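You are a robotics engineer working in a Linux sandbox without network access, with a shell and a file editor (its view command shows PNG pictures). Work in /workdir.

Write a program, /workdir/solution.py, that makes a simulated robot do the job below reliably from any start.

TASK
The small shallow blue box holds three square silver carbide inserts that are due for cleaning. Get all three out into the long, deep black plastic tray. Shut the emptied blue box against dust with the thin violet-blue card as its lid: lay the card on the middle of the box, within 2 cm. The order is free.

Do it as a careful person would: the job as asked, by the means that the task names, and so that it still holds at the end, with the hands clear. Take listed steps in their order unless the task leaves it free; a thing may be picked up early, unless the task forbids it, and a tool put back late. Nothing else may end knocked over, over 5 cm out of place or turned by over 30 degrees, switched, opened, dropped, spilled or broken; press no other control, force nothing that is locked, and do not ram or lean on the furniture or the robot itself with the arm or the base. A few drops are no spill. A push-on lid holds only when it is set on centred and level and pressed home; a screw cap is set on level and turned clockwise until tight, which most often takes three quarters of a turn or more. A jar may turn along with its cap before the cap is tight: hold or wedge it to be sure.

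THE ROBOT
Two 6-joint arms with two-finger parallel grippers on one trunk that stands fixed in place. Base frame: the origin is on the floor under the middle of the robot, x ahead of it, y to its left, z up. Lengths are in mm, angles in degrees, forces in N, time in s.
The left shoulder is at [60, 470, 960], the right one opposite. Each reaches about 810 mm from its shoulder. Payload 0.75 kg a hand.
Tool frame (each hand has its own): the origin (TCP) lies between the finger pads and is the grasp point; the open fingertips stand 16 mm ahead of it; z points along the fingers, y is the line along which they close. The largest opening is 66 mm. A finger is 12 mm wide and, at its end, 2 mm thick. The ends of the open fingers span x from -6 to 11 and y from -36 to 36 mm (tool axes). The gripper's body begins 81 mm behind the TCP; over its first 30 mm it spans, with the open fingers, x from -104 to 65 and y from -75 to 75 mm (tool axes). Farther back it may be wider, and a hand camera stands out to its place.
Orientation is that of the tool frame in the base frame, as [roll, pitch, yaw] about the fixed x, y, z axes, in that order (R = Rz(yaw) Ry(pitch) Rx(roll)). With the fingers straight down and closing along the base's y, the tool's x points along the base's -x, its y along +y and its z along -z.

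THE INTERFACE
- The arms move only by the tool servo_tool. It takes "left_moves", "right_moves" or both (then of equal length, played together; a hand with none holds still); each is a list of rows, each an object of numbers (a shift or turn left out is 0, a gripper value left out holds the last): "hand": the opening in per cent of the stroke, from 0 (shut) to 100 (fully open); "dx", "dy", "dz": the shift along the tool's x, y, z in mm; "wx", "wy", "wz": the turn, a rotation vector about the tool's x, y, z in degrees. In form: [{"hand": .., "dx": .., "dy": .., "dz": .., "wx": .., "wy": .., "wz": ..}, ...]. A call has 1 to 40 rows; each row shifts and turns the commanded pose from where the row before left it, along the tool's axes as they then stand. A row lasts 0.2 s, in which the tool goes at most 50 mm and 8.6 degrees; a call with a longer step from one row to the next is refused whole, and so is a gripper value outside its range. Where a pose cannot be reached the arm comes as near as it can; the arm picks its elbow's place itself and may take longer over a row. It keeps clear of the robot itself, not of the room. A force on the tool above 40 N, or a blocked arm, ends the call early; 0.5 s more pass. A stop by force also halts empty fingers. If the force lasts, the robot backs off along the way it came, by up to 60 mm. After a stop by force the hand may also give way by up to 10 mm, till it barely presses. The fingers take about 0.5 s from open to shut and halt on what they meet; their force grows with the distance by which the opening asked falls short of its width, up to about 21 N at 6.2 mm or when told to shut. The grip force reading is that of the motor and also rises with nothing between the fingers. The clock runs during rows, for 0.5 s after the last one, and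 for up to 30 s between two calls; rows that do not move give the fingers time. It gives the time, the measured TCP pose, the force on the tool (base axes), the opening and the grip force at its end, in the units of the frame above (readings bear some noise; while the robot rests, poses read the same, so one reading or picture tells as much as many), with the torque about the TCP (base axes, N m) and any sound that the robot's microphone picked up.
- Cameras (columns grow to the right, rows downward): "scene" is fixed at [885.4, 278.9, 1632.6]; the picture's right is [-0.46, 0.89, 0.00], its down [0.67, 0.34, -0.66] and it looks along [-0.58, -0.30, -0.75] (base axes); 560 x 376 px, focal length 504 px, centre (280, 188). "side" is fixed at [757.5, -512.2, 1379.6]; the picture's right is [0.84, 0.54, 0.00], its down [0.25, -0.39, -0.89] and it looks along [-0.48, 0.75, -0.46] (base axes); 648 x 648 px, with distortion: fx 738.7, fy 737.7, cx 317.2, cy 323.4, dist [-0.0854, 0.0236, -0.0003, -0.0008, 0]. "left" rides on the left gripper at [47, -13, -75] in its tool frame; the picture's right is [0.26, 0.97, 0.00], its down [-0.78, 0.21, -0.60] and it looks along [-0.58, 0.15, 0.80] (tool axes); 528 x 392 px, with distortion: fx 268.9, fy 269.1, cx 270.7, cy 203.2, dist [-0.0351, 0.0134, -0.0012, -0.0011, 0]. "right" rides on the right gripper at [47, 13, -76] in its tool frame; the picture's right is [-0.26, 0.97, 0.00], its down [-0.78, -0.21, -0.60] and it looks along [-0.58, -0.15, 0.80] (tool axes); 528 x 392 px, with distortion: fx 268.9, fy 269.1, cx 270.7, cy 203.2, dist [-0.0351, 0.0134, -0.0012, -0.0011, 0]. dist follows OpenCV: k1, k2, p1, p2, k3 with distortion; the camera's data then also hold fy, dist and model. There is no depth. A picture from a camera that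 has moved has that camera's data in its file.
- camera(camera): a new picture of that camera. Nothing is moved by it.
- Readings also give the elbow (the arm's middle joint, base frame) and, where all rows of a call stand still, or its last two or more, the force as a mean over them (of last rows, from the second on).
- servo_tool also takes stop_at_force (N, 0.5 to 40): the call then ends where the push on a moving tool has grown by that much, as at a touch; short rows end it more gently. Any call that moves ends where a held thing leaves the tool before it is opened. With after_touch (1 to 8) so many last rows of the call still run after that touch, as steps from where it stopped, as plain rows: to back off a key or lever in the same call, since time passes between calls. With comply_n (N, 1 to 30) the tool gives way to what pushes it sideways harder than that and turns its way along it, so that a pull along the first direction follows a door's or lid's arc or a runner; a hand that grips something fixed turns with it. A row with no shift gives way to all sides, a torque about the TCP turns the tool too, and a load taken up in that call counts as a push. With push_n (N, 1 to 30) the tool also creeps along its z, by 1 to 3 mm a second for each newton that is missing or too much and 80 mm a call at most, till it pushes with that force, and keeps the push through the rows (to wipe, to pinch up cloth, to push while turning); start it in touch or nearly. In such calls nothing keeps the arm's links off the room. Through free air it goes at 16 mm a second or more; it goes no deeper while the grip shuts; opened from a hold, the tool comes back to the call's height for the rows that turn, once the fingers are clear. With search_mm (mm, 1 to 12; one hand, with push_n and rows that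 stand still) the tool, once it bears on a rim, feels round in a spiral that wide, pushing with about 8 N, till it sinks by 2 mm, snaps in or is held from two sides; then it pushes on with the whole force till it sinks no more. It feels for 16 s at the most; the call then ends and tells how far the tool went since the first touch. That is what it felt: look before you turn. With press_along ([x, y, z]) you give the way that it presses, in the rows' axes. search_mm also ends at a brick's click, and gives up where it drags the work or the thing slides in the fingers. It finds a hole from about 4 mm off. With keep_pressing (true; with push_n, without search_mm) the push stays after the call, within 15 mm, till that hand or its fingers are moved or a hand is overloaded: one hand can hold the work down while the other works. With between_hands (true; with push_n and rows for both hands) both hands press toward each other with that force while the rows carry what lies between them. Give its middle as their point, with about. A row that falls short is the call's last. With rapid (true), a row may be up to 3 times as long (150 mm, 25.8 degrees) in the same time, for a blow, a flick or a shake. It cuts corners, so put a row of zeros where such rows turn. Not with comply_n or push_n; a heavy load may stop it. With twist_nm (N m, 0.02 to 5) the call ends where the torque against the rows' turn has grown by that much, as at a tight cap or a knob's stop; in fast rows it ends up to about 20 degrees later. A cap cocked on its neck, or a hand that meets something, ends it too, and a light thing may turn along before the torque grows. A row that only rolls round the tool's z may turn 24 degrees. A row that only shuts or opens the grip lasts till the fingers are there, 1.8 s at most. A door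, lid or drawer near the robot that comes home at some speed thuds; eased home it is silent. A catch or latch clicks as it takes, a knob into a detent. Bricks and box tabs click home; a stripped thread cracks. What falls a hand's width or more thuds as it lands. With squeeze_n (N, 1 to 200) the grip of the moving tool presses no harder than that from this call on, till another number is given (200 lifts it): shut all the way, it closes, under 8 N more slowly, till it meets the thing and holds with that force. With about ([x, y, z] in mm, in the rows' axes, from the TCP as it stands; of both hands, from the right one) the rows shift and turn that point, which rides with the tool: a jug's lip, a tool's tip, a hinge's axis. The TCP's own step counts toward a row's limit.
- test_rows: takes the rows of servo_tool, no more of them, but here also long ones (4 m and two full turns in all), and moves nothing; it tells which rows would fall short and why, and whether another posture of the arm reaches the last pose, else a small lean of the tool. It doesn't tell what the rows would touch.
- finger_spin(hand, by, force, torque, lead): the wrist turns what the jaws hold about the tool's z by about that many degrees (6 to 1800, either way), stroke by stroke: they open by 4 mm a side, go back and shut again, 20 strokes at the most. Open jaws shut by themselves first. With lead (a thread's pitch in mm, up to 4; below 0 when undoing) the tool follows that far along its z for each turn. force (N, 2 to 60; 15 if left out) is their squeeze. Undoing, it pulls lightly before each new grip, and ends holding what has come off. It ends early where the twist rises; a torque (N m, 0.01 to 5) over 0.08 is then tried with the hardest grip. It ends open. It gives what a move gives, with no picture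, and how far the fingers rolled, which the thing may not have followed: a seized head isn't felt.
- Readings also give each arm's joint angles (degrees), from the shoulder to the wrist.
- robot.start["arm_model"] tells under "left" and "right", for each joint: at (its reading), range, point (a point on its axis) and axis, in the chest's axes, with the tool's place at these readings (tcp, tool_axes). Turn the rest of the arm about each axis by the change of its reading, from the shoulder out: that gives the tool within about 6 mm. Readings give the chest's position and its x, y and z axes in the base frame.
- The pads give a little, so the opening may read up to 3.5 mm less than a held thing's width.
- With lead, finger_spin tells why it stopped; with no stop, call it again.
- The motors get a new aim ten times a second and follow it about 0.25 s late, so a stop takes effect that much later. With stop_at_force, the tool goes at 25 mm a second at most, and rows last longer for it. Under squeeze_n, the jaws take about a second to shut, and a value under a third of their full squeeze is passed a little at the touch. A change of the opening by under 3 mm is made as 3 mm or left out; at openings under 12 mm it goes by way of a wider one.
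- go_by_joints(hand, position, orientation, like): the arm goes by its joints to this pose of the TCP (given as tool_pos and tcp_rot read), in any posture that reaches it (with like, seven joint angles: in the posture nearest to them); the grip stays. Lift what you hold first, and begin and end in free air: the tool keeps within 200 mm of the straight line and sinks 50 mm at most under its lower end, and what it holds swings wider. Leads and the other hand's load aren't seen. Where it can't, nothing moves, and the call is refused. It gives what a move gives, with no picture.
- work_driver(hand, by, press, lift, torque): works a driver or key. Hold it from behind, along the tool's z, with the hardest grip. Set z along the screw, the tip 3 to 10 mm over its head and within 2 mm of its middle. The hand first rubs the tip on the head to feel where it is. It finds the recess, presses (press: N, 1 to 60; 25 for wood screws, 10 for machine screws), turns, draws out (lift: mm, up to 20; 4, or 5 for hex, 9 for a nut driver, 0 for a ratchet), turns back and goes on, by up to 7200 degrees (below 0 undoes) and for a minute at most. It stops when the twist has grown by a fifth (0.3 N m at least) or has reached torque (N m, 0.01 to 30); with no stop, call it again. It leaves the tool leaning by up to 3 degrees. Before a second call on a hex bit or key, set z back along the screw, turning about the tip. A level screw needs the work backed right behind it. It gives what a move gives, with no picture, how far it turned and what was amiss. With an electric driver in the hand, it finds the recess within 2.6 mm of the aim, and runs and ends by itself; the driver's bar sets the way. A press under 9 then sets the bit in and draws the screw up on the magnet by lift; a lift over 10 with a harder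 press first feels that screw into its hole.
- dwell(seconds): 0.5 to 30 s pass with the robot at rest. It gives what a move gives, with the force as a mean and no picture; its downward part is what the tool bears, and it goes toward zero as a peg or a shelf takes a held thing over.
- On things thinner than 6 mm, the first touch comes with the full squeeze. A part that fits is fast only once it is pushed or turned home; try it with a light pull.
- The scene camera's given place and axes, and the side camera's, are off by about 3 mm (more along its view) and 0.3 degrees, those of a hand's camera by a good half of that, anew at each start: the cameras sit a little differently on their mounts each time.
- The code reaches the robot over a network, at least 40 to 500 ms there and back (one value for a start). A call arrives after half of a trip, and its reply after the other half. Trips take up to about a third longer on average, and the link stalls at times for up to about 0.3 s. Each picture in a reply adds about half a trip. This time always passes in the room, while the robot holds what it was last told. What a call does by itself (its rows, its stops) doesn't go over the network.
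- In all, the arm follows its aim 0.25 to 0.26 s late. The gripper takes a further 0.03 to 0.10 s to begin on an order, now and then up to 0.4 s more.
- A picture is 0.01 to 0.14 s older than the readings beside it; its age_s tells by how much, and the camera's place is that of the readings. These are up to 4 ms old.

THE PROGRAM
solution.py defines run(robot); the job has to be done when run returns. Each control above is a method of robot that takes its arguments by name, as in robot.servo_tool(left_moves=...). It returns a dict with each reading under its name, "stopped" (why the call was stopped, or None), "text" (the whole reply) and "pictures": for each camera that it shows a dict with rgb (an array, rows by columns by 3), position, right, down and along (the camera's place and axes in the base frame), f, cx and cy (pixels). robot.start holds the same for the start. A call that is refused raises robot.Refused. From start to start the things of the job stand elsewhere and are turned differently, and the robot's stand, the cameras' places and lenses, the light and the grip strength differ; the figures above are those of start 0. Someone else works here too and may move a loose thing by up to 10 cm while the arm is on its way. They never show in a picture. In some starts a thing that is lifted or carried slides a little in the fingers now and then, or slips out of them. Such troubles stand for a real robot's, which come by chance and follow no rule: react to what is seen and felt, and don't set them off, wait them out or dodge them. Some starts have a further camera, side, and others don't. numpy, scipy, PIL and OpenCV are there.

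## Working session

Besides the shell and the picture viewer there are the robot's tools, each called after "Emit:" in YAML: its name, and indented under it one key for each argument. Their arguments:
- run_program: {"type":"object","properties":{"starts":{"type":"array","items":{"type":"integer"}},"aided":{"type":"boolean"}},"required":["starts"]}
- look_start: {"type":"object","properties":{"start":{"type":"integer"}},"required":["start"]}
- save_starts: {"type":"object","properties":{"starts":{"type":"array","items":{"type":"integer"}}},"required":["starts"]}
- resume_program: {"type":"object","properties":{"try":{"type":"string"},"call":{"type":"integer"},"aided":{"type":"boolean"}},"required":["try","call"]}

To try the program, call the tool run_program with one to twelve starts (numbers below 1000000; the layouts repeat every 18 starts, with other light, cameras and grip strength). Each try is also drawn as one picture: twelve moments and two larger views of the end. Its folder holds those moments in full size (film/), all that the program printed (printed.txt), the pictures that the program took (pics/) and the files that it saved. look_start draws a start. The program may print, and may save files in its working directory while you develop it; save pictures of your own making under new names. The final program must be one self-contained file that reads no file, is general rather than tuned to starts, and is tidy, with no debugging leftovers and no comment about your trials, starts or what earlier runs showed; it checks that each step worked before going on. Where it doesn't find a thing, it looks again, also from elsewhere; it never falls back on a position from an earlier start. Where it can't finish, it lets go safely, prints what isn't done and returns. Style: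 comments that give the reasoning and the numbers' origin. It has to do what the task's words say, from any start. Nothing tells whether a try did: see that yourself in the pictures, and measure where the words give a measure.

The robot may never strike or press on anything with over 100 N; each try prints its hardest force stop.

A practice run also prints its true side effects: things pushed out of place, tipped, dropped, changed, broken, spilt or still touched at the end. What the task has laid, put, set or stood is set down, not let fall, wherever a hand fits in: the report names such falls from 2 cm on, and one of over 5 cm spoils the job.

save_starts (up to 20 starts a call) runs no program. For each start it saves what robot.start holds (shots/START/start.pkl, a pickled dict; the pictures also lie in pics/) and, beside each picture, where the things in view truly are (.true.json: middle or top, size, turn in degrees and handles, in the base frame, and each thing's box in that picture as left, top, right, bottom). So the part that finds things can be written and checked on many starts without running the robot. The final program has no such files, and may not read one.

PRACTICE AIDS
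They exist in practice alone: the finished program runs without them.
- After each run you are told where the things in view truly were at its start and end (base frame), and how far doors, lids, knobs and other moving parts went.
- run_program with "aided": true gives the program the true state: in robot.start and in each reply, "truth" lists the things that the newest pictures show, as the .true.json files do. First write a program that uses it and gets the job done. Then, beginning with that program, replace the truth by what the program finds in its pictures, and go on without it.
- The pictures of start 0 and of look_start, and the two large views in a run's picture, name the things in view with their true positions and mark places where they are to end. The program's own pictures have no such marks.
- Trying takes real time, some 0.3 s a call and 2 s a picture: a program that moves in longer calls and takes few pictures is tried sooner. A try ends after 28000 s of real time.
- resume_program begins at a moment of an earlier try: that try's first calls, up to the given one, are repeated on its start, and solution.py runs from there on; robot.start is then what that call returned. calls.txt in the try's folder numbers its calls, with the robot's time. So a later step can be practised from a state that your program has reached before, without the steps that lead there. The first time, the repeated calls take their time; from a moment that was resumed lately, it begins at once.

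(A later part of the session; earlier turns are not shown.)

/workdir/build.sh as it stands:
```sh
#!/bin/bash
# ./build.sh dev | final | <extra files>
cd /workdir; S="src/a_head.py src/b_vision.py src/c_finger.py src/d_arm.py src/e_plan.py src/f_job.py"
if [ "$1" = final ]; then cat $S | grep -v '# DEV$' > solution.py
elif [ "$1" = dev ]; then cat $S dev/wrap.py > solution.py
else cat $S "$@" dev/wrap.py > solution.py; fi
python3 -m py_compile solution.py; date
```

View /tmp/m.png

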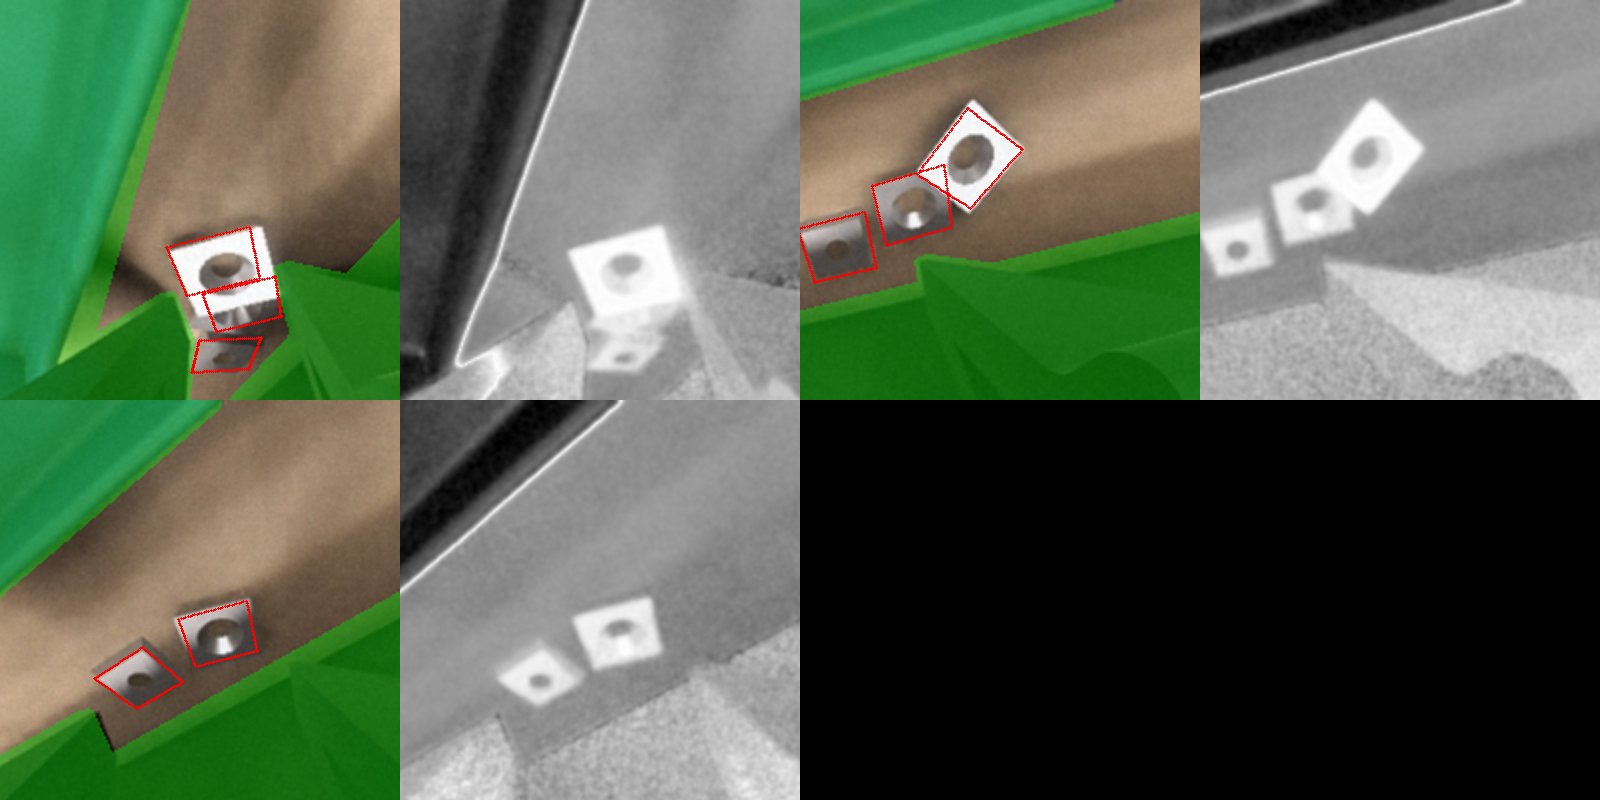

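Emit:
run_program:
  starts: [18,19,20,21,22,23,24,25,26,27,28,29]

```text
start 18: the program crashed; ended at 16 s after 11 calls; force stops 0; side effects: none; picture: runs/017_start18/film.png
truly, at the start (base frame, mm): carbide insert middle [440.0, 6.0, 885.0], turned -90.0 degrees; green wet grinder trough middle [560.0, 30.0, 914.0], turned 0.0 degrees; carbide insert middle [445.0, 45.0, 885.0], turned -90.0 degrees; carbide insert middle [440.0, 30.0, 885.0], turned -90.0 degrees; diamond hone card middle [528.0, 228.0, 882.0], turned -90.0 degrees; insert tray middle [440.0, 30.0, 888.0], turned -90.0 degrees; beech blank middle [474.0, -230.0, 900.0], turned -85.0 degrees; wax tin lid middle [604.0, -250.0, 916.0], turned -90.0 degrees; wax tin middle [604.0, -250.0, 899.0], turned -90.0 degrees
truly, at the end (base frame, mm): carbide insert middle [440.0, 6.0, 885.0], turned -90.0 degrees; green wet grinder trough middle [560.0, 30.0, 914.0], turned 0.0 degrees; carbide insert middle [445.0, 45.0, 885.0], turned -90.0 degrees; carbide insert middle [440.0, 30.0, 885.0], turned -90.0 degrees; diamond hone card middle [528.0, 228.0, 882.0], turned -90.0 degrees; insert tray middle [440.0, 30.0, 888.0], turned -90.0 degrees; beech blank middle [474.0, -230.0, 900.0], turned -85.0 degrees; polishing block middle [684.0, 140.0, 896.0], turned -5.0 degrees; walnut panel middle [709.0, 10.0, 889.0], turned -90.0 degrees; sanding block middle [684.0, -150.0, 895.0], turned -5.0 degrees; wax tin lid middle [604.0, -250.0, 916.0], turned -90.0 degrees; wax tin middle [604.0, -250.0, 899.0], turned -90.0 degrees; star wrench middle [790.0, 260.0, 889.0], turned -90.0 degrees; beeswax puck middle [714.0, -270.0, 891.0], turned -90.0 degrees
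Traceback (most recent call last):
  File "solution.py", line 1625, in run
    _run(Spy(robot))
    ~~~~^^^^^^^^^^^^
  File "solution.py", line 1593, in run
    undone = Job(robot).do()
  File "solution.py", line 1580, in do
    self.repeat(self.move_an_insert, 20)
    ~~~~~~~~~~~^^^^^^^^^^^^^^^^^^^^^^^^^
  File "solution.py", line 1554, in repeat
    if step():
       ~~~~^^
  File "solution.py", line 1395, in move_an_insert
    self.take_insert(inserts, ground)
    ~~~~~~~~~~~~~~~~^^^^^^^^^^^^^^^^^
  File "solution.py", line 1327, in take_insert
    self.take(insert, hold, see)
    ~~~~~~~~~^^^^^^^^^^^^^^^^^^^
  File "solution.py", line 1166, in take
    dbg('take', thing, hold, 'FLIPPED' * thing.flipped)  # DEV
                             ~~~~~~~~~~^~~~~~~~~~~~~~~
TypeError: can't multiply sequence by non-int of type 'numpy.bool'

start 19: the program crashed; ended at 16 s after 10 calls; force stops 0; side effects: none; picture: runs/017_start19/film.png
truly, at the start (base frame, mm): carbide insert middle [340.0, 6.0, 885.0], turned -90.0 degrees; green wet grinder trough middle [460.0, 30.0, 914.0], turned 0.0 degrees; carbide insert middle [345.0, 45.0, 885.0], turned -90.0 degrees; carbide insert middle [340.0, 30.0, 885.0], turned -90.0 degrees; diamond hone card middle [415.0, 254.0, 882.0], turned -90.0 degrees; insert tray middle [340.0, 30.0, 888.0], turned -90.0 degrees; beech blank middle [374.0, -230.0, 900.0], turned -85.0 degrees; wooden mallet middle [494.0, -410.0, 910.0], turned 2.0 degrees; polishing block middle [584.0, 140.0, 896.0], turned -5.0 degrees; wax tin lid middle [504.0, -250.0, 916.0], turned -90.0 degrees; wax tin middle [504.0, -250.0, 899.0], turned -90.0 degrees; star wrench middle [690.0, 260.0, 889.0], turned -90.0 degrees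; walnut panel middle [609.0, 10.0, 889.0], turned -90.0 degrees; helical cutterhead middle [579.0, 480.0, 923.0], turned -90.0 degrees
truly, at the end (base frame, mm): carbide insert middle [340.0, 6.0, 885.0], turned -90.0 degrees; green wet grinder trough middle [460.0, 30.0, 914.0], turned 0.0 degrees; carbide insert middle [345.0, 45.0, 885.0], turned -90.0 degrees; carbide insert middle [340.0, 30.0, 885.0], turned -90.0 degrees; diamond hone card middle [415.0, 254.0, 882.0], turned -90.0 degrees; insert tray middle [340.0, 30.0, 888.0], turned -90.0 degrees; beech blank middle [374.0, -230.0, 900.0], turned -85.0 degrees; polishing block middle [584.0, 140.0, 896.0], turned -5.0 degrees; walnut panel middle [609.0, 10.0, 889.0], turned -90.0 degrees; sanding block middle [584.0, -150.0, 895.0], turned -5.0 degrees; wax tin lid middle [504.0, -250.0, 916.0], turned -90.0 degrees; wax tin middle [504.0, -250.0, 899.0], turned -90.0 degrees; wooden mallet middle [494.0, -410.0, 910.0], turned 2.0 degrees; star wrench middle [690.0, 260.0, 889.0], turned -90.0 degrees; beeswax puck middle [614.0, -270.0, 891.0], turned -90.0 degrees
Traceback (most recent call last):
  File "solution.py", line 1625, in run
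    _run(Spy(robot))
    ~~~~^^^^^^^^^^^^
  File "solution.py", line 1593, in run
    undone = Job(robot).do()
  File "solution.py", line 1580, in do
    self.repeat(self.move_an_insert, 20)
    ~~~~~~~~~~~^^^^^^^^^^^^^^^^^^^^^^^^^
  File "solution.py", line 1554, in repeat
    if step():
       ~~~~^^
  File "solution.py", line 1395, in move_an_insert
    self.take_insert(inserts, ground)
    ~~~~~~~~~~~~~~~~^^^^^^^^^^^^^^^^^
  File "solution.py", line 1327, in take_insert
    self.take(insert, hold, see)
    ~~~~~~~~~^^^^^^^^^^^^^^^^^^^
  File "solution.py", line 1166, in take
    dbg('take', thing, hold, 'FLIPPED' * thing.flipped)  # DEV
                             ~~~~~~~~~~^~~~~~~~~~~~~~~
TypeError: can't multiply sequence by non-int of type 'numpy.bool'

start 20: the program crashed; ended at 14 s after 10 calls; force stops 0; side effects: none; picture: runs/017_start20/film.png
truly, at the start (base frame, mm): carbide insert middle [290.0, -144.0, 885.0], turned -90.0 degrees; green wet grinder trough middle [410.0, -120.0, 914.0], turned 0.0 degrees; carbide insert middle [295.0, -105.0, 885.0], turned -90.0 degrees; carbide insert middle [290.0, -120.0, 885.0], turned -90.0 degrees; diamond hone card middle [249.0, -2.0, 882.0], turned -90.0 degrees; insert tray middle [290.0, -120.0, 888.0], turned -90.0 degrees; beech blank middle [324.0, -380.0, 900.0], turned -85.0 degrees; wax tin lid middle [454.0, -400.0, 916.0], turned -90.0 degrees; worn carbide insert middle [529.0, 320.0, 954.0], turned -108.0 degrees; insert screw middle [529.0, 320.0, 951.0], turned -90.0 degrees; wax tin middle [454.0, -400.0, 899.0], turned -90.0 degrees; sanding block middle [534.0, -300.0, 895.0], turned -5.0 degrees; helical cutterhead middle [529.0, 330.0, 923.0], turned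 -90.0 degrees; waterstone middle [524.0, 610.0, 898.0], turned -90.0 degrees; walnut panel middle [559.0, -140.0, 889.0], turned -90.0 degrees; cutterhead cradle middle [529.0, 320.0, 903.0], turned -90.0 degrees
truly, at the end (base frame, mm): carbide insert middle [290.0, -144.0, 885.0], turned -90.0 degrees; green wet grinder trough middle [419.0, -48.0, 914.0], turned 0.0 degrees; carbide insert middle [295.0, -105.0, 885.0], turned -90.0 degrees; carbide insert middle [290.0, -120.0, 885.0], turned -90.0 degrees; diamond hone card middle [249.0, -2.0, 882.0], turned -90.0 degrees; insert tray middle [290.0, -120.0, 888.0], turned -90.0 degrees; polishing block middle [534.0, -10.0, 896.0], turned -5.0 degrees; walnut panel middle [559.0, -140.0, 889.0], turned -90.0 degrees; beech blank middle [324.0, -380.0, 900.0], turned -85.0 degrees; sanding block middle [534.0, -300.0, 895.0], turned -5.0 degrees; worn carbide insert middle [529.0, 320.0, 954.0], turned -108.0 degrees; insert screw middle [529.0, 320.0, 951.0], turned -90.0 degrees; wax tin lid middle [454.0, -400.0, 916.0], turned -90.0 degrees; wax tin middle [454.0, -400.0, 899.0], turned -90.0 degrees; helical cutterhead middle [529.0, 330.0, 923.0], turned -90.0 degrees; cutterhead cradle middle [529.0, 320.0, 903.0], turned -90.0 degrees
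Traceback (most recent call last):
  File "solution.py", line 1625, in run
    _run(Spy(robot))
    ~~~~^^^^^^^^^^^^
  File "solution.py", line 1593, in run
    undone = Job(robot).do()
  File "solution.py", line 1580, in do
    self.repeat(self.move_an_insert, 20)
    ~~~~~~~~~~~^^^^^^^^^^^^^^^^^^^^^^^^^
  File "solution.py", line 1554, in repeat
    if step():
       ~~~~^^
  File "solution.py", line 1395, in move_an_insert
    self.take_insert(inserts, ground)
    ~~~~~~~~~~~~~~~~^^^^^^^^^^^^^^^^^
  File "solution.py", line 1327, in take_insert
    self.take(insert, hold, see)
    ~~~~~~~~~^^^^^^^^^^^^^^^^^^^
  File "solution.py", line 1166, in take
    dbg('take', thing, hold, 'FLIPPED' * thing.flipped)  # DEV
                             ~~~~~~~~~~^~~~~~~~~~~~~~~
TypeError: can't multiply sequence by non-int of type 'numpy.bool'

start 21: the program crashed; ended at 17 s after 11 calls; force stops 0; side effects: none; picture: runs/017_start21/film.png
truly, at the start (base frame, mm): carbide insert middle [390.0, -44.0, 885.0], turned -90.0 degrees; green wet grinder trough middle [518.0, -24.0, 914.0], turned 179.0 degrees; carbide insert middle [395.0, -5.0, 885.0], turned -90.0 degrees; carbide insert middle [390.0, -20.0, 885.0], turned -90.0 degrees; diamond hone card middle [455.0, 177.0, 882.0], turned -90.0 degrees; insert tray middle [390.0, -20.0, 888.0], turned -90.0 degrees; beech blank middle [424.0, -280.0, 900.0], turned -85.0 degrees; wax tin lid middle [554.0, -300.0, 916.0], turned -90.0 degrees; wax tin middle [554.0, -300.0, 899.0], turned -90.0 degrees; polishing block middle [634.0, 90.0, 896.0], turned -5.0 degrees; sanding block middle [634.0, -200.0, 895.0], turned -5.0 degrees
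truly, at the end (base frame, mm): carbide insert middle [390.0, -44.0, 885.0], turned -90.0 degrees; green wet grinder trough middle [518.0, -24.0, 914.0], turned 179.0 degrees; carbide insert middle [395.0, -5.0, 885.0], turned -90.0 degrees; carbide insert middle [390.0, -20.0, 885.0], turned -90.0 degrees; diamond hone card middle [455.0, 177.0, 882.0], turned -90.0 degrees; insert tray middle [390.0, -20.0, 888.0], turned -90.0 degrees; beech blank middle [424.0, -280.0, 900.0], turned -85.0 degrees; polishing block middle [634.0, 90.0, 896.0], turned -5.0 degrees; walnut panel middle [659.0, -40.0, 889.0], turned -90.0 degrees; sanding block middle [634.0, -200.0, 895.0], turned -5.0 degrees; wax tin lid middle [554.0, -300.0, 916.0], turned -90.0 degrees; wax tin middle [554.0, -300.0, 899.0], turned -90.0 degrees; star wrench middle [740.0, 210.0, 889.0], turned -90.0 degrees; worn carbide insert middle [629.0, 420.0, 954.0], turned -108.0 degrees; beeswax puck middle [664.0, -320.0, 891.0], turned -90.0 degrees; helical cutterhead middle [629.0, 430.0, 923.0], turned -90.0 degrees
Traceback (most recent call last):
  File "solution.py", line 1625, in run
    _run(Spy(robot))
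    ~~~~^^^^^^^^^^^^
  File "solution.py", line 1593, in run
    undone = Job(robot).do()
  File "solution.py", line 1580, in do
    self.repeat(self.move_an_insert, 20)
    ~~~~~~~~~~~^^^^^^^^^^^^^^^^^^^^^^^^^
  File "solution.py", line 1554, in repeat
    if step():
       ~~~~^^
  File "solution.py", line 1395, in move_an_insert
    self.take_insert(inserts, ground)
    ~~~~~~~~~~~~~~~~^^^^^^^^^^^^^^^^^
  File "solution.py", line 1327, in take_insert
    self.take(insert, hold, see)
    ~~~~~~~~~^^^^^^^^^^^^^^^^^^^
  File "solution.py", line 1166, in take
    dbg('take', thing, hold, 'FLIPPED' * thing.flipped)  # DEV
                             ~~~~~~~~~~^~~~~~~~~~~~~~~
TypeError: can't multiply sequence by non-int of type 'numpy.bool'

start 22: the program crashed; ended at 15 s after 10 calls; force stops 0; side effects: none; picture: runs/017_start22/film.png
truly, at the start (base frame, mm): carbide insert middle [340.0, 6.0, 885.0], turned -90.0 degrees; green wet grinder trough middle [451.0, 133.0, 914.0], turned 177.0 degrees; carbide insert middle [345.0, 45.0, 885.0], turned -90.0 degrees; carbide insert middle [340.0, 30.0, 885.0], turned -90.0 degrees; diamond hone card middle [316.0, 207.0, 882.0], turned -90.0 degrees; insert tray middle [340.0, 30.0, 888.0], turned -90.0 degrees; beech blank middle [374.0, -230.0, 900.0], turned -85.0 degrees; wooden mallet middle [494.0, -410.0, 910.0], turned 2.0 degrees; wax tin lid middle [504.0, -250.0, 916.0], turned -90.0 degrees; wax tin middle [504.0, -250.0, 899.0], turned -90.0 degrees; polishing block middle [584.0, 140.0, 896.0], turned -5.0 degrees; worn carbide insert middle [579.0, 470.0, 954.0], turned -108.0 degrees
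truly, at the end (base frame, mm): carbide insert middle [340.0, 6.0, 885.0], turned -90.0 degrees; green wet grinder trough middle [451.0, 133.0, 914.0], turned 177.0 degrees; carbide insert middle [345.0, 45.0, 885.0], turned -90.0 degrees; carbide insert middle [340.0, 30.0, 885.0], turned -90.0 degrees; diamond hone card middle [316.0, 207.0, 882.0], turned -90.0 degrees; insert tray middle [340.0, 30.0, 888.0], turned -90.0 degrees; beech blank middle [374.0, -230.0, 900.0], turned -85.0 degrees; polishing block middle [584.0, 140.0, 896.0], turned -5.0 degrees; walnut panel middle [609.0, 10.0, 889.0], turned -90.0 degrees; sanding block middle [584.0, -150.0, 895.0], turned -5.0 degrees; wax tin lid middle [504.0, -250.0, 916.0], turned -90.0 degrees; wax tin middle [504.0, -250.0, 899.0], turned -90.0 degrees; wooden mallet middle [494.0, -410.0, 910.0], turned 2.0 degrees; star wrench middle [690.0, 260.0, 889.0], turned -90.0 degrees; beeswax puck middle [614.0, -270.0, 891.0], turned -90.0 degrees
Traceback (most recent call last):
  File "solution.py", line 1625, in run
    _run(Spy(robot))
    ~~~~^^^^^^^^^^^^
  File "solution.py", line 1593, in run
    undone = Job(robot).do()
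  File "solution.py", line 1580, in do
    self.repeat(self.move_an_insert, 20)
    ~~~~~~~~~~~^^^^^^^^^^^^^^^^^^^^^^^^^
  File "solution.py", line 1554, in repeat
    if step():
       ~~~~^^
  File "solution.py", line 1395, in move_an_insert
    self.take_insert(inserts, ground)
    ~~~~~~~~~~~~~~~~^^^^^^^^^^^^^^^^^
  File "solution.py", line 1327, in take_insert
    self.take(insert, hold, see)
    ~~~~~~~~~^^^^^^^^^^^^^^^^^^^
  File "solution.py", line 1166, in take
    dbg('take', thing, hold, 'FLIPPED' * thing.flipped)  # DEV
                             ~~~~~~~~~~^~~~~~~~~~~~~~~
TypeError: can't multiply sequence by non-int of type 'numpy.bool'

start 23: the program crashed; ended at 15 s after 10 calls; force stops 0; side effects: none; picture: runs/017_start23/film.png
truly, at the start (base frame, mm): carbide insert middle [440.0, 6.0, 885.0], turned -90.0 degrees; green wet grinder trough middle [562.0, 111.0, 914.0], turned -176.0 degrees; carbide insert middle [445.0, 45.0, 885.0], turned -90.0 degrees; carbide insert middle [440.0, 30.0, 885.0], turned -90.0 degrees; diamond hone card middle [457.0, 178.0, 882.0], turned -90.0 degrees; insert tray middle [440.0, 30.0, 888.0], turned -90.0 degrees; beech blank middle [474.0, -230.0, 900.0], turned -85.0 degrees; wax tin lid middle [604.0, -250.0, 916.0], turned -90.0 degrees; wax tin middle [604.0, -250.0, 899.0], turned -90.0 degrees; polishing block middle [684.0, 140.0, 896.0], turned -5.0 degrees
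truly, at the end (base frame, mm): carbide insert middle [440.0, 6.0, 885.0], turned -90.0 degrees; green wet grinder trough middle [562.0, 111.0, 914.0], turned -176.0 degrees; carbide insert middle [445.0, 45.0, 885.0], turned -90.0 degrees; carbide insert middle [440.0, 30.0, 885.0], turned -90.0 degrees; diamond hone card middle [457.0, 178.0, 882.0], turned -90.0 degrees; insert tray middle [440.0, 30.0, 888.0], turned -90.0 degrees; beech blank middle [474.0, -230.0, 900.0], turned -85.0 degrees; polishing block middle [684.0, 140.0, 896.0], turned -5.0 degrees; walnut panel middle [709.0, 10.0, 889.0], turned -90.0 degrees; sanding block middle [684.0, -150.0, 895.0], turned -5.0 degrees; wax tin lid middle [604.0, -250.0, 916.0], turned -90.0 degrees; wax tin middle [604.0, -250.0, 899.0], turned -90.0 degrees; star wrench middle [790.0, 260.0, 889.0], turned -90.0 degrees; beeswax puck middle [714.0, -270.0, 891.0], turned -90.0 degrees
Traceback (most recent call last):
  File "solution.py", line 1625, in run
    _run(Spy(robot))
    ~~~~^^^^^^^^^^^^
  File "solution.py", line 1593, in run
    undone = Job(robot).do()
  File "solution.py", line 1580, in do
    self.repeat(self.move_an_insert, 20)
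    ~~~~~~~~~~~^^^^^^^^^^^^^^^^^^^^^^^^^
  File "solution.py", line 1554, in repeat
    if step():
       ~~~~^^
  File "solution.py", line 1395, in move_an_insert
    self.take_insert(inserts, ground)
    ~~~~~~~~~~~~~~~~^^^^^^^^^^^^^^^^^
  File "solution.py", line 1327, in take_insert
    self.take(insert, hold, see)
    ~~~~~~~~~^^^^^^^^^^^^^^^^^^^
  File "solution.py", line 1166, in take
    dbg('take', thing, hold, 'FLIPPED' * thing.flipped)  # DEV
                             ~~~~~~~~~~^~~~~~~~~~~~~~~
TypeError: can't multiply sequence by non-int of type 'numpy.bool'

start 24: the program crashed; ended at 16 s after 11 calls; force stops 0; side effects: none; picture: runs/017_start24/film.png
truly, at the start (base frame, mm): carbide insert middle [390.0, -44.0, 885.0], turned -90.0 degrees; green wet grinder trough middle [510.0, -20.0, 914.0], turned 0.0 degrees; carbide insert middle [395.0, -5.0, 885.0], turned -90.0 degrees; carbide insert middle [390.0, -20.0, 885.0], turned -90.0 degrees; diamond hone card middle [515.0, 173.0, 882.0], turned -90.0 degrees; insert tray middle [390.0, -20.0, 888.0], turned -90.0 degrees; beech blank middle [424.0, -280.0, 900.0], turned -85.0 degrees; wax tin lid middle [554.0, -300.0, 916.0], turned -90.0 degrees; polishing block middle [634.0, 90.0, 896.0], turned -5.0 degrees; wax tin middle [554.0, -300.0, 899.0], turned -90.0 degrees; worn carbide insert middle [629.0, 420.0, 954.0], turned -108.0 degrees; sanding block middle [634.0, -200.0, 895.0], turned -5.0 degrees
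truly, at the end (base frame, mm): carbide insert middle [390.0, -44.0, 885.0], turned -90.0 degrees; green wet grinder trough middle [510.0, -20.0, 914.0], turned 0.0 degrees; carbide insert middle [395.0, -5.0, 885.0], turned -90.0 degrees; carbide insert middle [390.0, -20.0, 885.0], turned -90.0 degrees; diamond hone card middle [515.0, 173.0, 882.0], turned -90.0 degrees; insert tray middle [390.0, -20.0, 888.0], turned -90.0 degrees; beech blank middle [424.0, -280.0, 900.0], turned -85.0 degrees; polishing block middle [634.0, 90.0, 896.0], turned -5.0 degrees; walnut panel middle [659.0, -40.0, 889.0], turned -90.0 degrees; sanding block middle [634.0, -200.0, 895.0], turned -5.0 degrees; wax tin lid middle [554.0, -300.0, 916.0], turned -90.0 degrees; wax tin middle [554.0, -300.0, 899.0], turned -90.0 degrees; star wrench middle [740.0, 210.0, 889.0], turned -90.0 degrees; worn carbide insert middle [629.0, 420.0, 954.0], turned -108.0 degrees; helical cutterhead middle [629.0, 430.0, 923.0], turned -90.0 degrees
Traceback (most recent call last):
  File "solution.py", line 1625, in run
    _run(Spy(robot))
    ~~~~^^^^^^^^^^^^
  File "solution.py", line 1593, in run
    undone = Job(robot).do()
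  File "solution.py", line 1580, in do
    self.repeat(self.move_an_insert, 20)
    ~~~~~~~~~~~^^^^^^^^^^^^^^^^^^^^^^^^^
  File "solution.py", line 1554, in repeat
    if step():
       ~~~~^^
  File "solution.py", line 1395, in move_an_insert
    self.take_insert(inserts, ground)
    ~~~~~~~~~~~~~~~~^^^^^^^^^^^^^^^^^
  File "solution.py", line 1327, in take_insert
    self.take(insert, hold, see)
    ~~~~~~~~~^^^^^^^^^^^^^^^^^^^
  File "solution.py", line 1166, in take
    dbg('take', thing, hold, 'FLIPPED' * thing.flipped)  # DEV
                             ~~~~~~~~~~^~~~~~~~~~~~~~~
TypeError: can't multiply sequence by non-int of type 'numpy.bool'

start 25: the program crashed; ended at 17 s after 10 calls; force stops 0; side effects: none; picture: runs/017_start25/film.png
truly, at the start (base frame, mm): carbide insert middle [340.0, -94.0, 885.0], turned -90.0 degrees; green wet grinder trough middle [460.0, -70.0, 914.0], turned 0.0 degrees; carbide insert middle [345.0, -55.0, 885.0], turned -90.0 degrees; carbide insert middle [340.0, -70.0, 885.0], turned -90.0 degrees; diamond hone card middle [369.0, 154.0, 882.0], turned -90.0 degrees; insert tray middle [340.0, -70.0, 888.0], turned -90.0 degrees; beech blank middle [374.0, -330.0, 900.0], turned -85.0 degrees; wax tin lid middle [504.0, -350.0, 916.0], turned -90.0 degrees; wax tin middle [504.0, -350.0, 899.0], turned -90.0 degrees; sanding block middle [584.0, -250.0, 895.0], turned -5.0 degrees; polishing block middle [584.0, 40.0, 896.0], turned -5.0 degrees; walnut panel middle [609.0, -90.0, 889.0], turned -90.0 degrees; beeswax puck middle [614.0, -370.0, 891.0], turned -90.0 degrees; worn carbide insert middle [579.0, 370.0, 954.0], turned -108.0 degrees
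truly, at the end (base frame, mm): carbide insert middle [340.0, -94.0, 885.0], turned -90.0 degrees; green wet grinder trough middle [460.0, -70.0, 914.0], turned 0.0 degrees; carbide insert middle [345.0, -55.0, 885.0], turned -90.0 degrees; carbide insert middle [340.0, -70.0, 885.0], turned -90.0 degrees; diamond hone card middle [369.0, 154.0, 882.0], turned -90.0 degrees; insert tray middle [340.0, -70.0, 888.0], turned -90.0 degrees; polishing block middle [584.0, 40.0, 896.0], turned -5.0 degrees; walnut panel middle [609.0, -90.0, 889.0], turned -90.0 degrees; beech blank middle [374.0, -330.0, 900.0], turned -85.0 degrees; sanding block middle [584.0, -250.0, 895.0], turned -5.0 degrees; wax tin lid middle [504.0, -350.0, 916.0], turned -90.0 degrees; wax tin middle [504.0, -350.0, 899.0], turned -90.0 degrees; worn carbide insert middle [579.0, 370.0, 954.0], turned -108.0 degrees; helical cutterhead middle [579.0, 380.0, 923.0], turned -90.0 degrees; star wrench middle [690.0, 160.0, 889.0], turned -90.0 degrees; cutterhead cradle middle [579.0, 370.0, 903.0], turned -90.0 degrees
Traceback (most recent call last):
  File "solution.py", line 1625, in run
    _run(Spy(robot))
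    ~~~~^^^^^^^^^^^^
  File "solution.py", line 1593, in run
    undone = Job(robot).do()
  File "solution.py", line 1580, in do
    self.repeat(self.move_an_insert, 20)
    ~~~~~~~~~~~^^^^^^^^^^^^^^^^^^^^^^^^^
  File "solution.py", line 1554, in repeat
    if step():
       ~~~~^^
  File "solution.py", line 1395, in move_an_insert
    self.take_insert(inserts, ground)
    ~~~~~~~~~~~~~~~~^^^^^^^^^^^^^^^^^
  File "solution.py", line 1327, in take_insert
    self.take(insert, hold, see)
    ~~~~~~~~~^^^^^^^^^^^^^^^^^^^
  File "solution.py", line 1166, in take
    dbg('take', thing, hold, 'FLIPPED' * thing.flipped)  # DEV
                             ~~~~~~~~~~^~~~~~~~~~~~~~~
TypeError: can't multiply sequence by non-int of type 'numpy.bool'

start 26: the program crashed; ended at 15 s after 10 calls; force stops 0; side effects: none; picture: runs/017_start26/film.png
truly, at the start (base frame, mm): carbide insert middle [340.0, -44.0, 885.0], turned -90.0 degrees; green wet grinder trough middle [448.0, -39.0, 914.0], turned -177.0 degrees; carbide insert middle [345.0, -5.0, 885.0], turned -90.0 degrees; carbide insert middle [340.0, -20.0, 885.0], turned -90.0 degrees; diamond hone card middle [328.0, 175.0, 882.0], turned -90.0 degrees; insert tray middle [340.0, -20.0, 888.0], turned -90.0 degrees; beech blank middle [374.0, -280.0, 900.0], turned -85.0 degrees; wax tin lid middle [504.0, -300.0, 916.0], turned -90.0 degrees; wax tin middle [504.0, -300.0, 899.0], turned -90.0 degrees; polishing block middle [584.0, 90.0, 896.0], turned -5.0 degrees; sanding block middle [584.0, -200.0, 895.0], turned -5.0 degrees; walnut panel middle [609.0, -40.0, 889.0], turned -90.0 degrees
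truly, at the end (base frame, mm): carbide insert middle [340.0, -44.0, 885.0], turned -90.0 degrees; green wet grinder trough middle [448.0, -39.0, 914.0], turned -177.0 degrees; carbide insert middle [345.0, -5.0, 885.0], turned -90.0 degrees; carbide insert middle [340.0, -20.0, 885.0], turned -90.0 degrees; diamond hone card middle [328.0, 175.0, 882.0], turned -90.0 degrees; insert tray middle [340.0, -20.0, 888.0], turned -90.0 degrees; beech blank middle [374.0, -280.0, 900.0], turned -85.0 degrees; polishing block middle [584.0, 90.0, 896.0], turned -5.0 degrees; walnut panel middle [609.0, -40.0, 889.0], turned -90.0 degrees; sanding block middle [584.0, -200.0, 895.0], turned -5.0 degrees; wax tin lid middle [504.0, -300.0, 916.0], turned -90.0 degrees; wax tin middle [504.0, -300.0, 899.0], turned -90.0 degrees; helical cutterhead middle [579.0, 430.0, 923.0], turned -90.0 degrees; star wrench middle [690.0, 210.0, 889.0], turned -90.0 degrees; cutterhead cradle middle [579.0, 420.0, 903.0], turned -90.0 degrees; beeswax puck middle [614.0, -320.0, 891.0], turned -90.0 degrees
Traceback (most recent call last):
  File "solution.py", line 1625, in run
    _run(Spy(robot))
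    ~~~~^^^^^^^^^^^^
  File "solution.py", line 1593, in run
    undone = Job(robot).do()
  File "solution.py", line 1580, in do
    self.repeat(self.move_an_insert, 20)
    ~~~~~~~~~~~^^^^^^^^^^^^^^^^^^^^^^^^^
  File "solution.py", line 1554, in repeat
    if step():
       ~~~~^^
  File "solution.py", line 1395, in move_an_insert
    self.take_insert(inserts, ground)
    ~~~~~~~~~~~~~~~~^^^^^^^^^^^^^^^^^
  File "solution.py", line 1327, in take_insert
    self.take(insert, hold, see)
    ~~~~~~~~~^^^^^^^^^^^^^^^^^^^
  File "solution.py", line 1166, in take
    dbg('take', thing, hold, 'FLIPPED' * thing.flipped)  # DEV
                             ~~~~~~~~~~^~~~~~~~~~~~~~~
TypeError: can't multiply sequence by non-int of type 'numpy.bool'

start 27: the program crashed; ended at 16 s after 10 calls; force stops 0; side effects: none; picture: runs/017_start27/film.png
truly, at the start (base frame, mm): carbide insert middle [390.0, 6.0, 885.0], turned -90.0 degrees; green wet grinder trough middle [510.0, 30.0, 914.0], turned 0.0 degrees; carbide insert middle [395.0, 45.0, 885.0], turned -90.0 degrees; carbide insert middle [390.0, 30.0, 885.0], turned -90.0 degrees; diamond hone card middle [481.0, 255.0, 882.0], turned -90.0 degrees; insert tray middle [390.0, 30.0, 888.0], turned -90.0 degrees; beech blank middle [424.0, -230.0, 900.0], turned -85.0 degrees; wax tin lid middle [554.0, -250.0, 916.0], turned -90.0 degrees; polishing block middle [634.0, 140.0, 896.0], turned -5.0 degrees; wax tin middle [554.0, -250.0, 899.0], turned -90.0 degrees; sanding block middle [634.0, -150.0, 895.0], turned -5.0 degrees
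truly, at the end (base frame, mm): carbide insert middle [390.0, 6.0, 885.0], turned -90.0 degrees; green wet grinder trough middle [510.0, 30.0, 914.0], turned 0.0 degrees; carbide insert middle [395.0, 45.0, 885.0], turned -90.0 degrees; carbide insert middle [390.0, 30.0, 885.0], turned -90.0 degrees; diamond hone card middle [481.0, 255.0, 882.0], turned -90.0 degrees; insert tray middle [390.0, 30.0, 888.0], turned -90.0 degrees; beech blank middle [424.0, -230.0, 900.0], turned -85.0 degrees; polishing block middle [634.0, 140.0, 896.0], turned -5.0 degrees; walnut panel middle [659.0, 10.0, 889.0], turned -90.0 degrees; sanding block middle [634.0, -150.0, 895.0], turned -5.0 degrees; wax tin lid middle [554.0, -250.0, 916.0], turned -90.0 degrees; wax tin middle [554.0, -250.0, 899.0], turned -90.0 degrees; star wrench middle [740.0, 260.0, 889.0], turned -90.0 degrees; beeswax puck middle [664.0, -270.0, 891.0], turned -90.0 degrees; wooden mallet middle [544.0, -410.0, 910.0], turned 2.0 degrees
Traceback (most recent call last):
  File "solution.py", line 1625, in run
    _run(Spy(robot))
    ~~~~^^^^^^^^^^^^
  File "solution.py", line 1593, in run
    undone = Job(robot).do()
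  File "solution.py", line 1580, in do
    self.repeat(self.move_an_insert, 20)
    ~~~~~~~~~~~^^^^^^^^^^^^^^^^^^^^^^^^^
  File "solution.py", line 1554, in repeat
    if step():
       ~~~~^^
  File "solution.py", line 1395, in move_an_insert
    self.take_insert(inserts, ground)
    ~~~~~~~~~~~~~~~~^^^^^^^^^^^^^^^^^
  File "solution.py", line 1327, in take_insert
    self.take(insert, hold, see)
    ~~~~~~~~~^^^^^^^^^^^^^^^^^^^
  File "solution.py", line 1166, in take
    dbg('take', thing, hold, 'FLIPPED' * thing.flipped)  # DEV
                             ~~~~~~~~~~^~~~~~~~~~~~~~~
TypeError: can't multiply sequence by non-int of type 'numpy.bool'

start 28: the program crashed; ended at 17 s after 11 calls; force stops 0; side effects: none; picture: runs/017_start28/film.png
truly, at the start (base frame, mm): carbide insert middle [390.0, -44.0, 885.0], turned -90.0 degrees; green wet grinder trough middle [510.0, -20.0, 914.0], turned 0.0 degrees; carbide insert middle [395.0, -5.0, 885.0], turned -90.0 degrees; carbide insert middle [390.0, -20.0, 885.0], turned -90.0 degrees; diamond hone card middle [382.0, 107.0, 882.0], turned -90.0 degrees; insert tray middle [390.0, -20.0, 888.0], turned -90.0 degrees; beech blank middle [424.0, -280.0, 900.0], turned -85.0 degrees; wax tin lid middle [554.0, -300.0, 916.0], turned -90.0 degrees; wax tin middle [554.0, -300.0, 899.0], turned -90.0 degrees; polishing block middle [634.0, 90.0, 896.0], turned -5.0 degrees; sanding block middle [634.0, -200.0, 895.0], turned -5.0 degrees
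truly, at the end (base frame, mm): carbide insert middle [390.0, -44.0, 885.0], turned -90.0 degrees; green wet grinder trough middle [510.0, -20.0, 914.0], turned 0.0 degrees; carbide insert middle [395.0, -5.0, 885.0], turned -90.0 degrees; carbide insert middle [390.0, -20.0, 885.0], turned -90.0 degrees; diamond hone card middle [382.0, 107.0, 882.0], turned -90.0 degrees; insert tray middle [390.0, -20.0, 888.0], turned -90.0 degrees; beech blank middle [424.0, -280.0, 900.0], turned -85.0 degrees; polishing block middle [634.0, 90.0, 896.0], turned -5.0 degrees; walnut panel middle [659.0, -40.0, 889.0], turned -90.0 degrees; sanding block middle [634.0, -200.0, 895.0], turned -5.0 degrees; wax tin lid middle [554.0, -300.0, 916.0], turned -90.0 degrees; wax tin middle [554.0, -300.0, 899.0], turned -90.0 degrees; star wrench middle [740.0, 210.0, 889.0], turned -90.0 degrees; beeswax puck middle [664.0, -320.0, 891.0], turned -90.0 degrees; helical cutterhead middle [629.0, 430.0, 923.0], turned -90.0 degrees
Traceback (most recent call last):
  File "solution.py", line 1625, in run
    _run(Spy(robot))
    ~~~~^^^^^^^^^^^^
  File "solution.py", line 1593, in run
    undone = Job(robot).do()
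  File "solution.py", line 1580, in do
    self.repeat(self.move_an_insert, 20)
    ~~~~~~~~~~~^^^^^^^^^^^^^^^^^^^^^^^^^
  File "solution.py", line 1554, in repeat
    if step():
       ~~~~^^
  File "solution.py", line 1395, in move_an_insert
    self.take_insert(inserts, ground)
    ~~~~~~~~~~~~~~~~^^^^^^^^^^^^^^^^^
  File "solution.py", line 1327, in take_insert
    self.take(insert, hold, see)
    ~~~~~~~~~^^^^^^^^^^^^^^^^^^^
  File "solution.py", line 1166, in take
    dbg('take', thing, hold, 'FLIPPED' * thing.flipped)  # DEV
                             ~~~~~~~~~~^~~~~~~~~~~~~~~
TypeError: can't multiply sequence by non-int of type 'numpy.bool'

start 29: the program crashed; ended at 17 s after 11 calls; force stops 0; side effects: none; picture: runs/017_start29/film.png
truly, at the start (base frame, mm): carbide insert middle [390.0, -44.0, 885.0], turned -90.0 degrees; green wet grinder trough middle [510.0, -20.0, 914.0], turned 0.0 degrees; carbide insert middle [395.0, -5.0, 885.0], turned -90.0 degrees; carbide insert middle [390.0, -20.0, 885.0], turned -90.0 degrees; diamond hone card middle [355.0, 151.0, 882.0], turned -90.0 degrees; insert tray middle [390.0, -20.0, 888.0], turned -90.0 degrees; beech blank middle [424.0, -280.0, 900.0], turned -85.0 degrees; wax tin lid middle [554.0, -300.0, 916.0], turned -90.0 degrees; polishing block middle [634.0, 90.0, 896.0], turned -5.0 degrees; wax tin middle [554.0, -300.0, 899.0], turned -90.0 degrees; worn carbide insert middle [629.0, 420.0, 954.0], turned -108.0 degrees; sanding block middle [634.0, -200.0, 895.0], turned -5.0 degrees
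truly, at the end (base frame, mm): carbide insert middle [390.0, -44.0, 885.0], turned -90.0 degrees; green wet grinder trough middle [510.0, -20.0, 914.0], turned 0.0 degrees; carbide insert middle [395.0, -5.0, 885.0], turned -90.0 degrees; carbide insert middle [390.0, -20.0, 885.0], turned -90.0 degrees; diamond hone card middle [355.0, 151.0, 882.0], turned -90.0 degrees; insert tray middle [390.0, -20.0, 888.0], turned -90.0 degrees; beech blank middle [424.0, -280.0, 900.0], turned -85.0 degrees; polishing block middle [634.0, 90.0, 896.0], turned -5.0 degrees; walnut panel middle [659.0, -40.0, 889.0], turned -90.0 degrees; sanding block middle [634.0, -200.0, 895.0], turned -5.0 degrees; wax tin lid middle [554.0, -300.0, 916.0], turned -90.0 degrees; wax tin middle [554.0, -300.0, 899.0], turned -90.0 degrees; star wrench middle [740.0, 210.0, 889.0], turned -90.0 degrees; worn carbide insert middle [629.0, 420.0, 954.0], turned -108.0 degrees; beeswax puck middle [664.0, -320.0, 891.0], turned -90.0 degrees; helical cutterhead middle [629.0, 430.0, 923.0], turned -90.0 degrees
Traceback (most recent call last):
  File "solution.py", line 1625, in run
    _run(Spy(robot))
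    ~~~~^^^^^^^^^^^^
  File "solution.py", line 1593, in run
    undone = Job(robot).do()
  File "solution.py", line 1580, in do
    self.repeat(self.move_an_insert, 20)
    ~~~~~~~~~~~^^^^^^^^^^^^^^^^^^^^^^^^^
  File "solution.py", line 1554, in repeat
    if step():
       ~~~~^^
  File "solution.py", line 1395, in move_an_insert
    self.take_insert(inserts, ground)
    ~~~~~~~~~~~~~~~~^^^^^^^^^^^^^^^^^
  File "solution.py", line 1327, in take_insert
    self.take(insert, hold, see)
    ~~~~~~~~~^^^^^^^^^^^^^^^^^^^
  File "solution.py", line 1166, in take
    dbg('take', thing, hold, 'FLIPPED' * thing.flipped)  # DEV
                             ~~~~~~~~~~^~~~~~~~~~~~~~~
TypeError: can't multiply sequence by non-int of type 'numpy.bool'
```

```bash
cd /workdir && sed -i "s/'FLIPPED' \* thing.flipped/'FLIPPED' * bool(thing.flipped)/" src/f_job.py && ./build.sh dev && python3 -m pyflakes solution.py 2>&1 | head
```

```text
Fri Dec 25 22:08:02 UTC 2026
python3.13: No module named pyflakes
```

Emit:
run_program:
  starts: [18,20]

```text
start 18: the program ran to its end; ended at 1154 s after 869 calls; force stops 0; side effects: green grinder trough was pushed out of place; picture: runs/018_start18/film.png
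truly, at the start (base frame, mm): carbide insert middle [440.0, 6.0, 885.0], turned -90.0 degrees; green wet grinder trough middle [560.0, 30.0, 914.0], turned 0.0 degrees; carbide insert middle [445.0, 45.0, 885.0], turned -90.0 degrees; carbide insert middle [440.0, 30.0, 885.0], turned -90.0 degrees; diamond hone card middle [528.0, 228.0, 882.0], turned -90.0 degrees; insert tray middle [440.0, 30.0, 888.0], turned -90.0 degrees; beech blank middle [474.0, -230.0, 900.0], turned -85.0 degrees; wax tin lid middle [604.0, -250.0, 916.0], turned -90.0 degrees; wax tin middle [604.0, -250.0, 899.0], turned -90.0 degrees
truly, at the end (base frame, mm): carbide insert middle [626.0, 93.0, 885.0], turned 80.0 degrees; green wet grinder trough middle [613.0, 22.0, 914.0], turned -2.0 degrees; carbide insert middle [488.0, 25.0, 881.0], turned 101.0 degrees; carbide insert middle [615.0, 78.0, 885.0], turned -92.0 degrees; diamond hone card middle [434.0, 25.0, 898.0], turned -91.0 degrees; insert tray middle [435.0, 24.0, 888.0], turned -90.0 degrees; beech blank middle [474.0, -230.0, 900.0], turned -85.0 degrees; wax tin lid middle [604.0, -250.0, 916.0], turned -90.0 degrees
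[66] Trying again: a move didn't finish: stopped in row 14 (left hand): the held thing left the tool; the commanded
[148] Trying again: the insert isn't in the fingers
[187] Trying again: the insert isn't in the fingers
[230] Trying again: the insert isn't in the fingers
[271] Trying again: the insert isn't in the fingers
[311] Trying again: the insert isn't in the fingers
[354] Trying again: the insert isn't in the fingers
[399] Trying again: the insert isn't in the fingers
[448] Trying again: the insert isn't in the fingers
[495] Trying again: the insert isn't in the fingers
[536] Trying again: the insert isn't in the fingers
[574] Trying again: the insert isn't in the fingers
[616] Trying again: the insert isn't in the fingers
[659] Trying again: the insert isn't in the fingers
[715] Trying again: the insert isn't in the fingers
[768] Trying again: the insert isn't in the fingers
[814] Trying again: no free spot in the tray is within reach
[814] Trying again: no free spot in the tray is within reach
[816] Trying again: a move didn't finish: stopped in row 3 (left hand): the held thing left the tool; the commanded 
[869] Not done: only 2 of the 3 inserts were seen in the tray

start 20: the program ran to its end; ended at 190 s after 138 calls; force stops 0; side effects: none; picture: runs/018_start20/film.png
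truly, at the start (base frame, mm): carbide insert middle [290.0, -144.0, 885.0], turned -90.0 degrees; green wet grinder trough middle [410.0, -120.0, 914.0], turned 0.0 degrees; carbide insert middle [295.0, -105.0, 885.0], turned -90.0 degrees; carbide insert middle [290.0, -120.0, 885.0], turned -90.0 degrees; diamond hone card middle [249.0, -2.0, 882.0], turned -90.0 degrees; insert tray middle [290.0, -120.0, 888.0], turned -90.0 degrees; beech blank middle [324.0, -380.0, 900.0], turned -85.0 degrees; wax tin lid middle [454.0, -400.0, 916.0], turned -90.0 degrees; worn carbide insert middle [529.0, 320.0, 954.0], turned -108.0 degrees; insert screw middle [529.0, 320.0, 951.0], turned -90.0 degrees; wax tin middle [454.0, -400.0, 899.0], turned -90.0 degrees; sanding block middle [534.0, -300.0, 895.0], turned -5.0 degrees; helical cutterhead middle [529.0, 330.0, 923.0], turned -90.0 degrees; waterstone middle [524.0, 610.0, 898.0], turned -90.0 degrees; walnut panel middle [559.0, -140.0, 889.0], turned -90.0 degrees; cutterhead cradle middle [529.0, 320.0, 903.0], turned -90.0 degrees
truly, at the end (base frame, mm): carbide insert middle [418.0, -130.0, 885.0], turned -90.0 degrees; green wet grinder trough middle [416.0, -120.0, 914.0], turned 0.0 degrees; carbide insert middle [412.0, -177.0, 885.0], turned 178.0 degrees; carbide insert middle [418.0, -91.0, 885.0], turned -91.0 degrees; diamond hone card middle [284.0, -130.0, 898.0], turned -91.0 degrees; insert tray middle [284.0, -125.0, 888.0], turned -90.0 degrees; beech blank middle [324.0, -380.0, 900.0], turned -85.0 degrees; wax tin lid middle [454.0, -400.0, 916.0], turned -90.0 degrees; wax tin middle [454.0, -400.0, 899.0], turned -90.0 degrees; worn carbide insert middle [529.0, 320.0, 954.0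], turned -108.0 degrees; insert screw middle [529.0, 320.0, 951.0], turned -90.0 degrees; helical cutterhead middle [529.0, 330.0, 923.0], turned -90.0 degrees; sanding block middle [534.0, -300.0, 895.0], turned -5.0 degrees; cutterhead cradle middle [529.0, 320.0, 903.0], turned -90.0 degrees; wooden mallet middle [444.0, -560.0, 910.0], turned 2.0 degrees; beeswax puck middle [564.0, -420.0, 891.0], turned -90.0 degrees
[138] The inserts lie in the tray and the card lies on the box.
```

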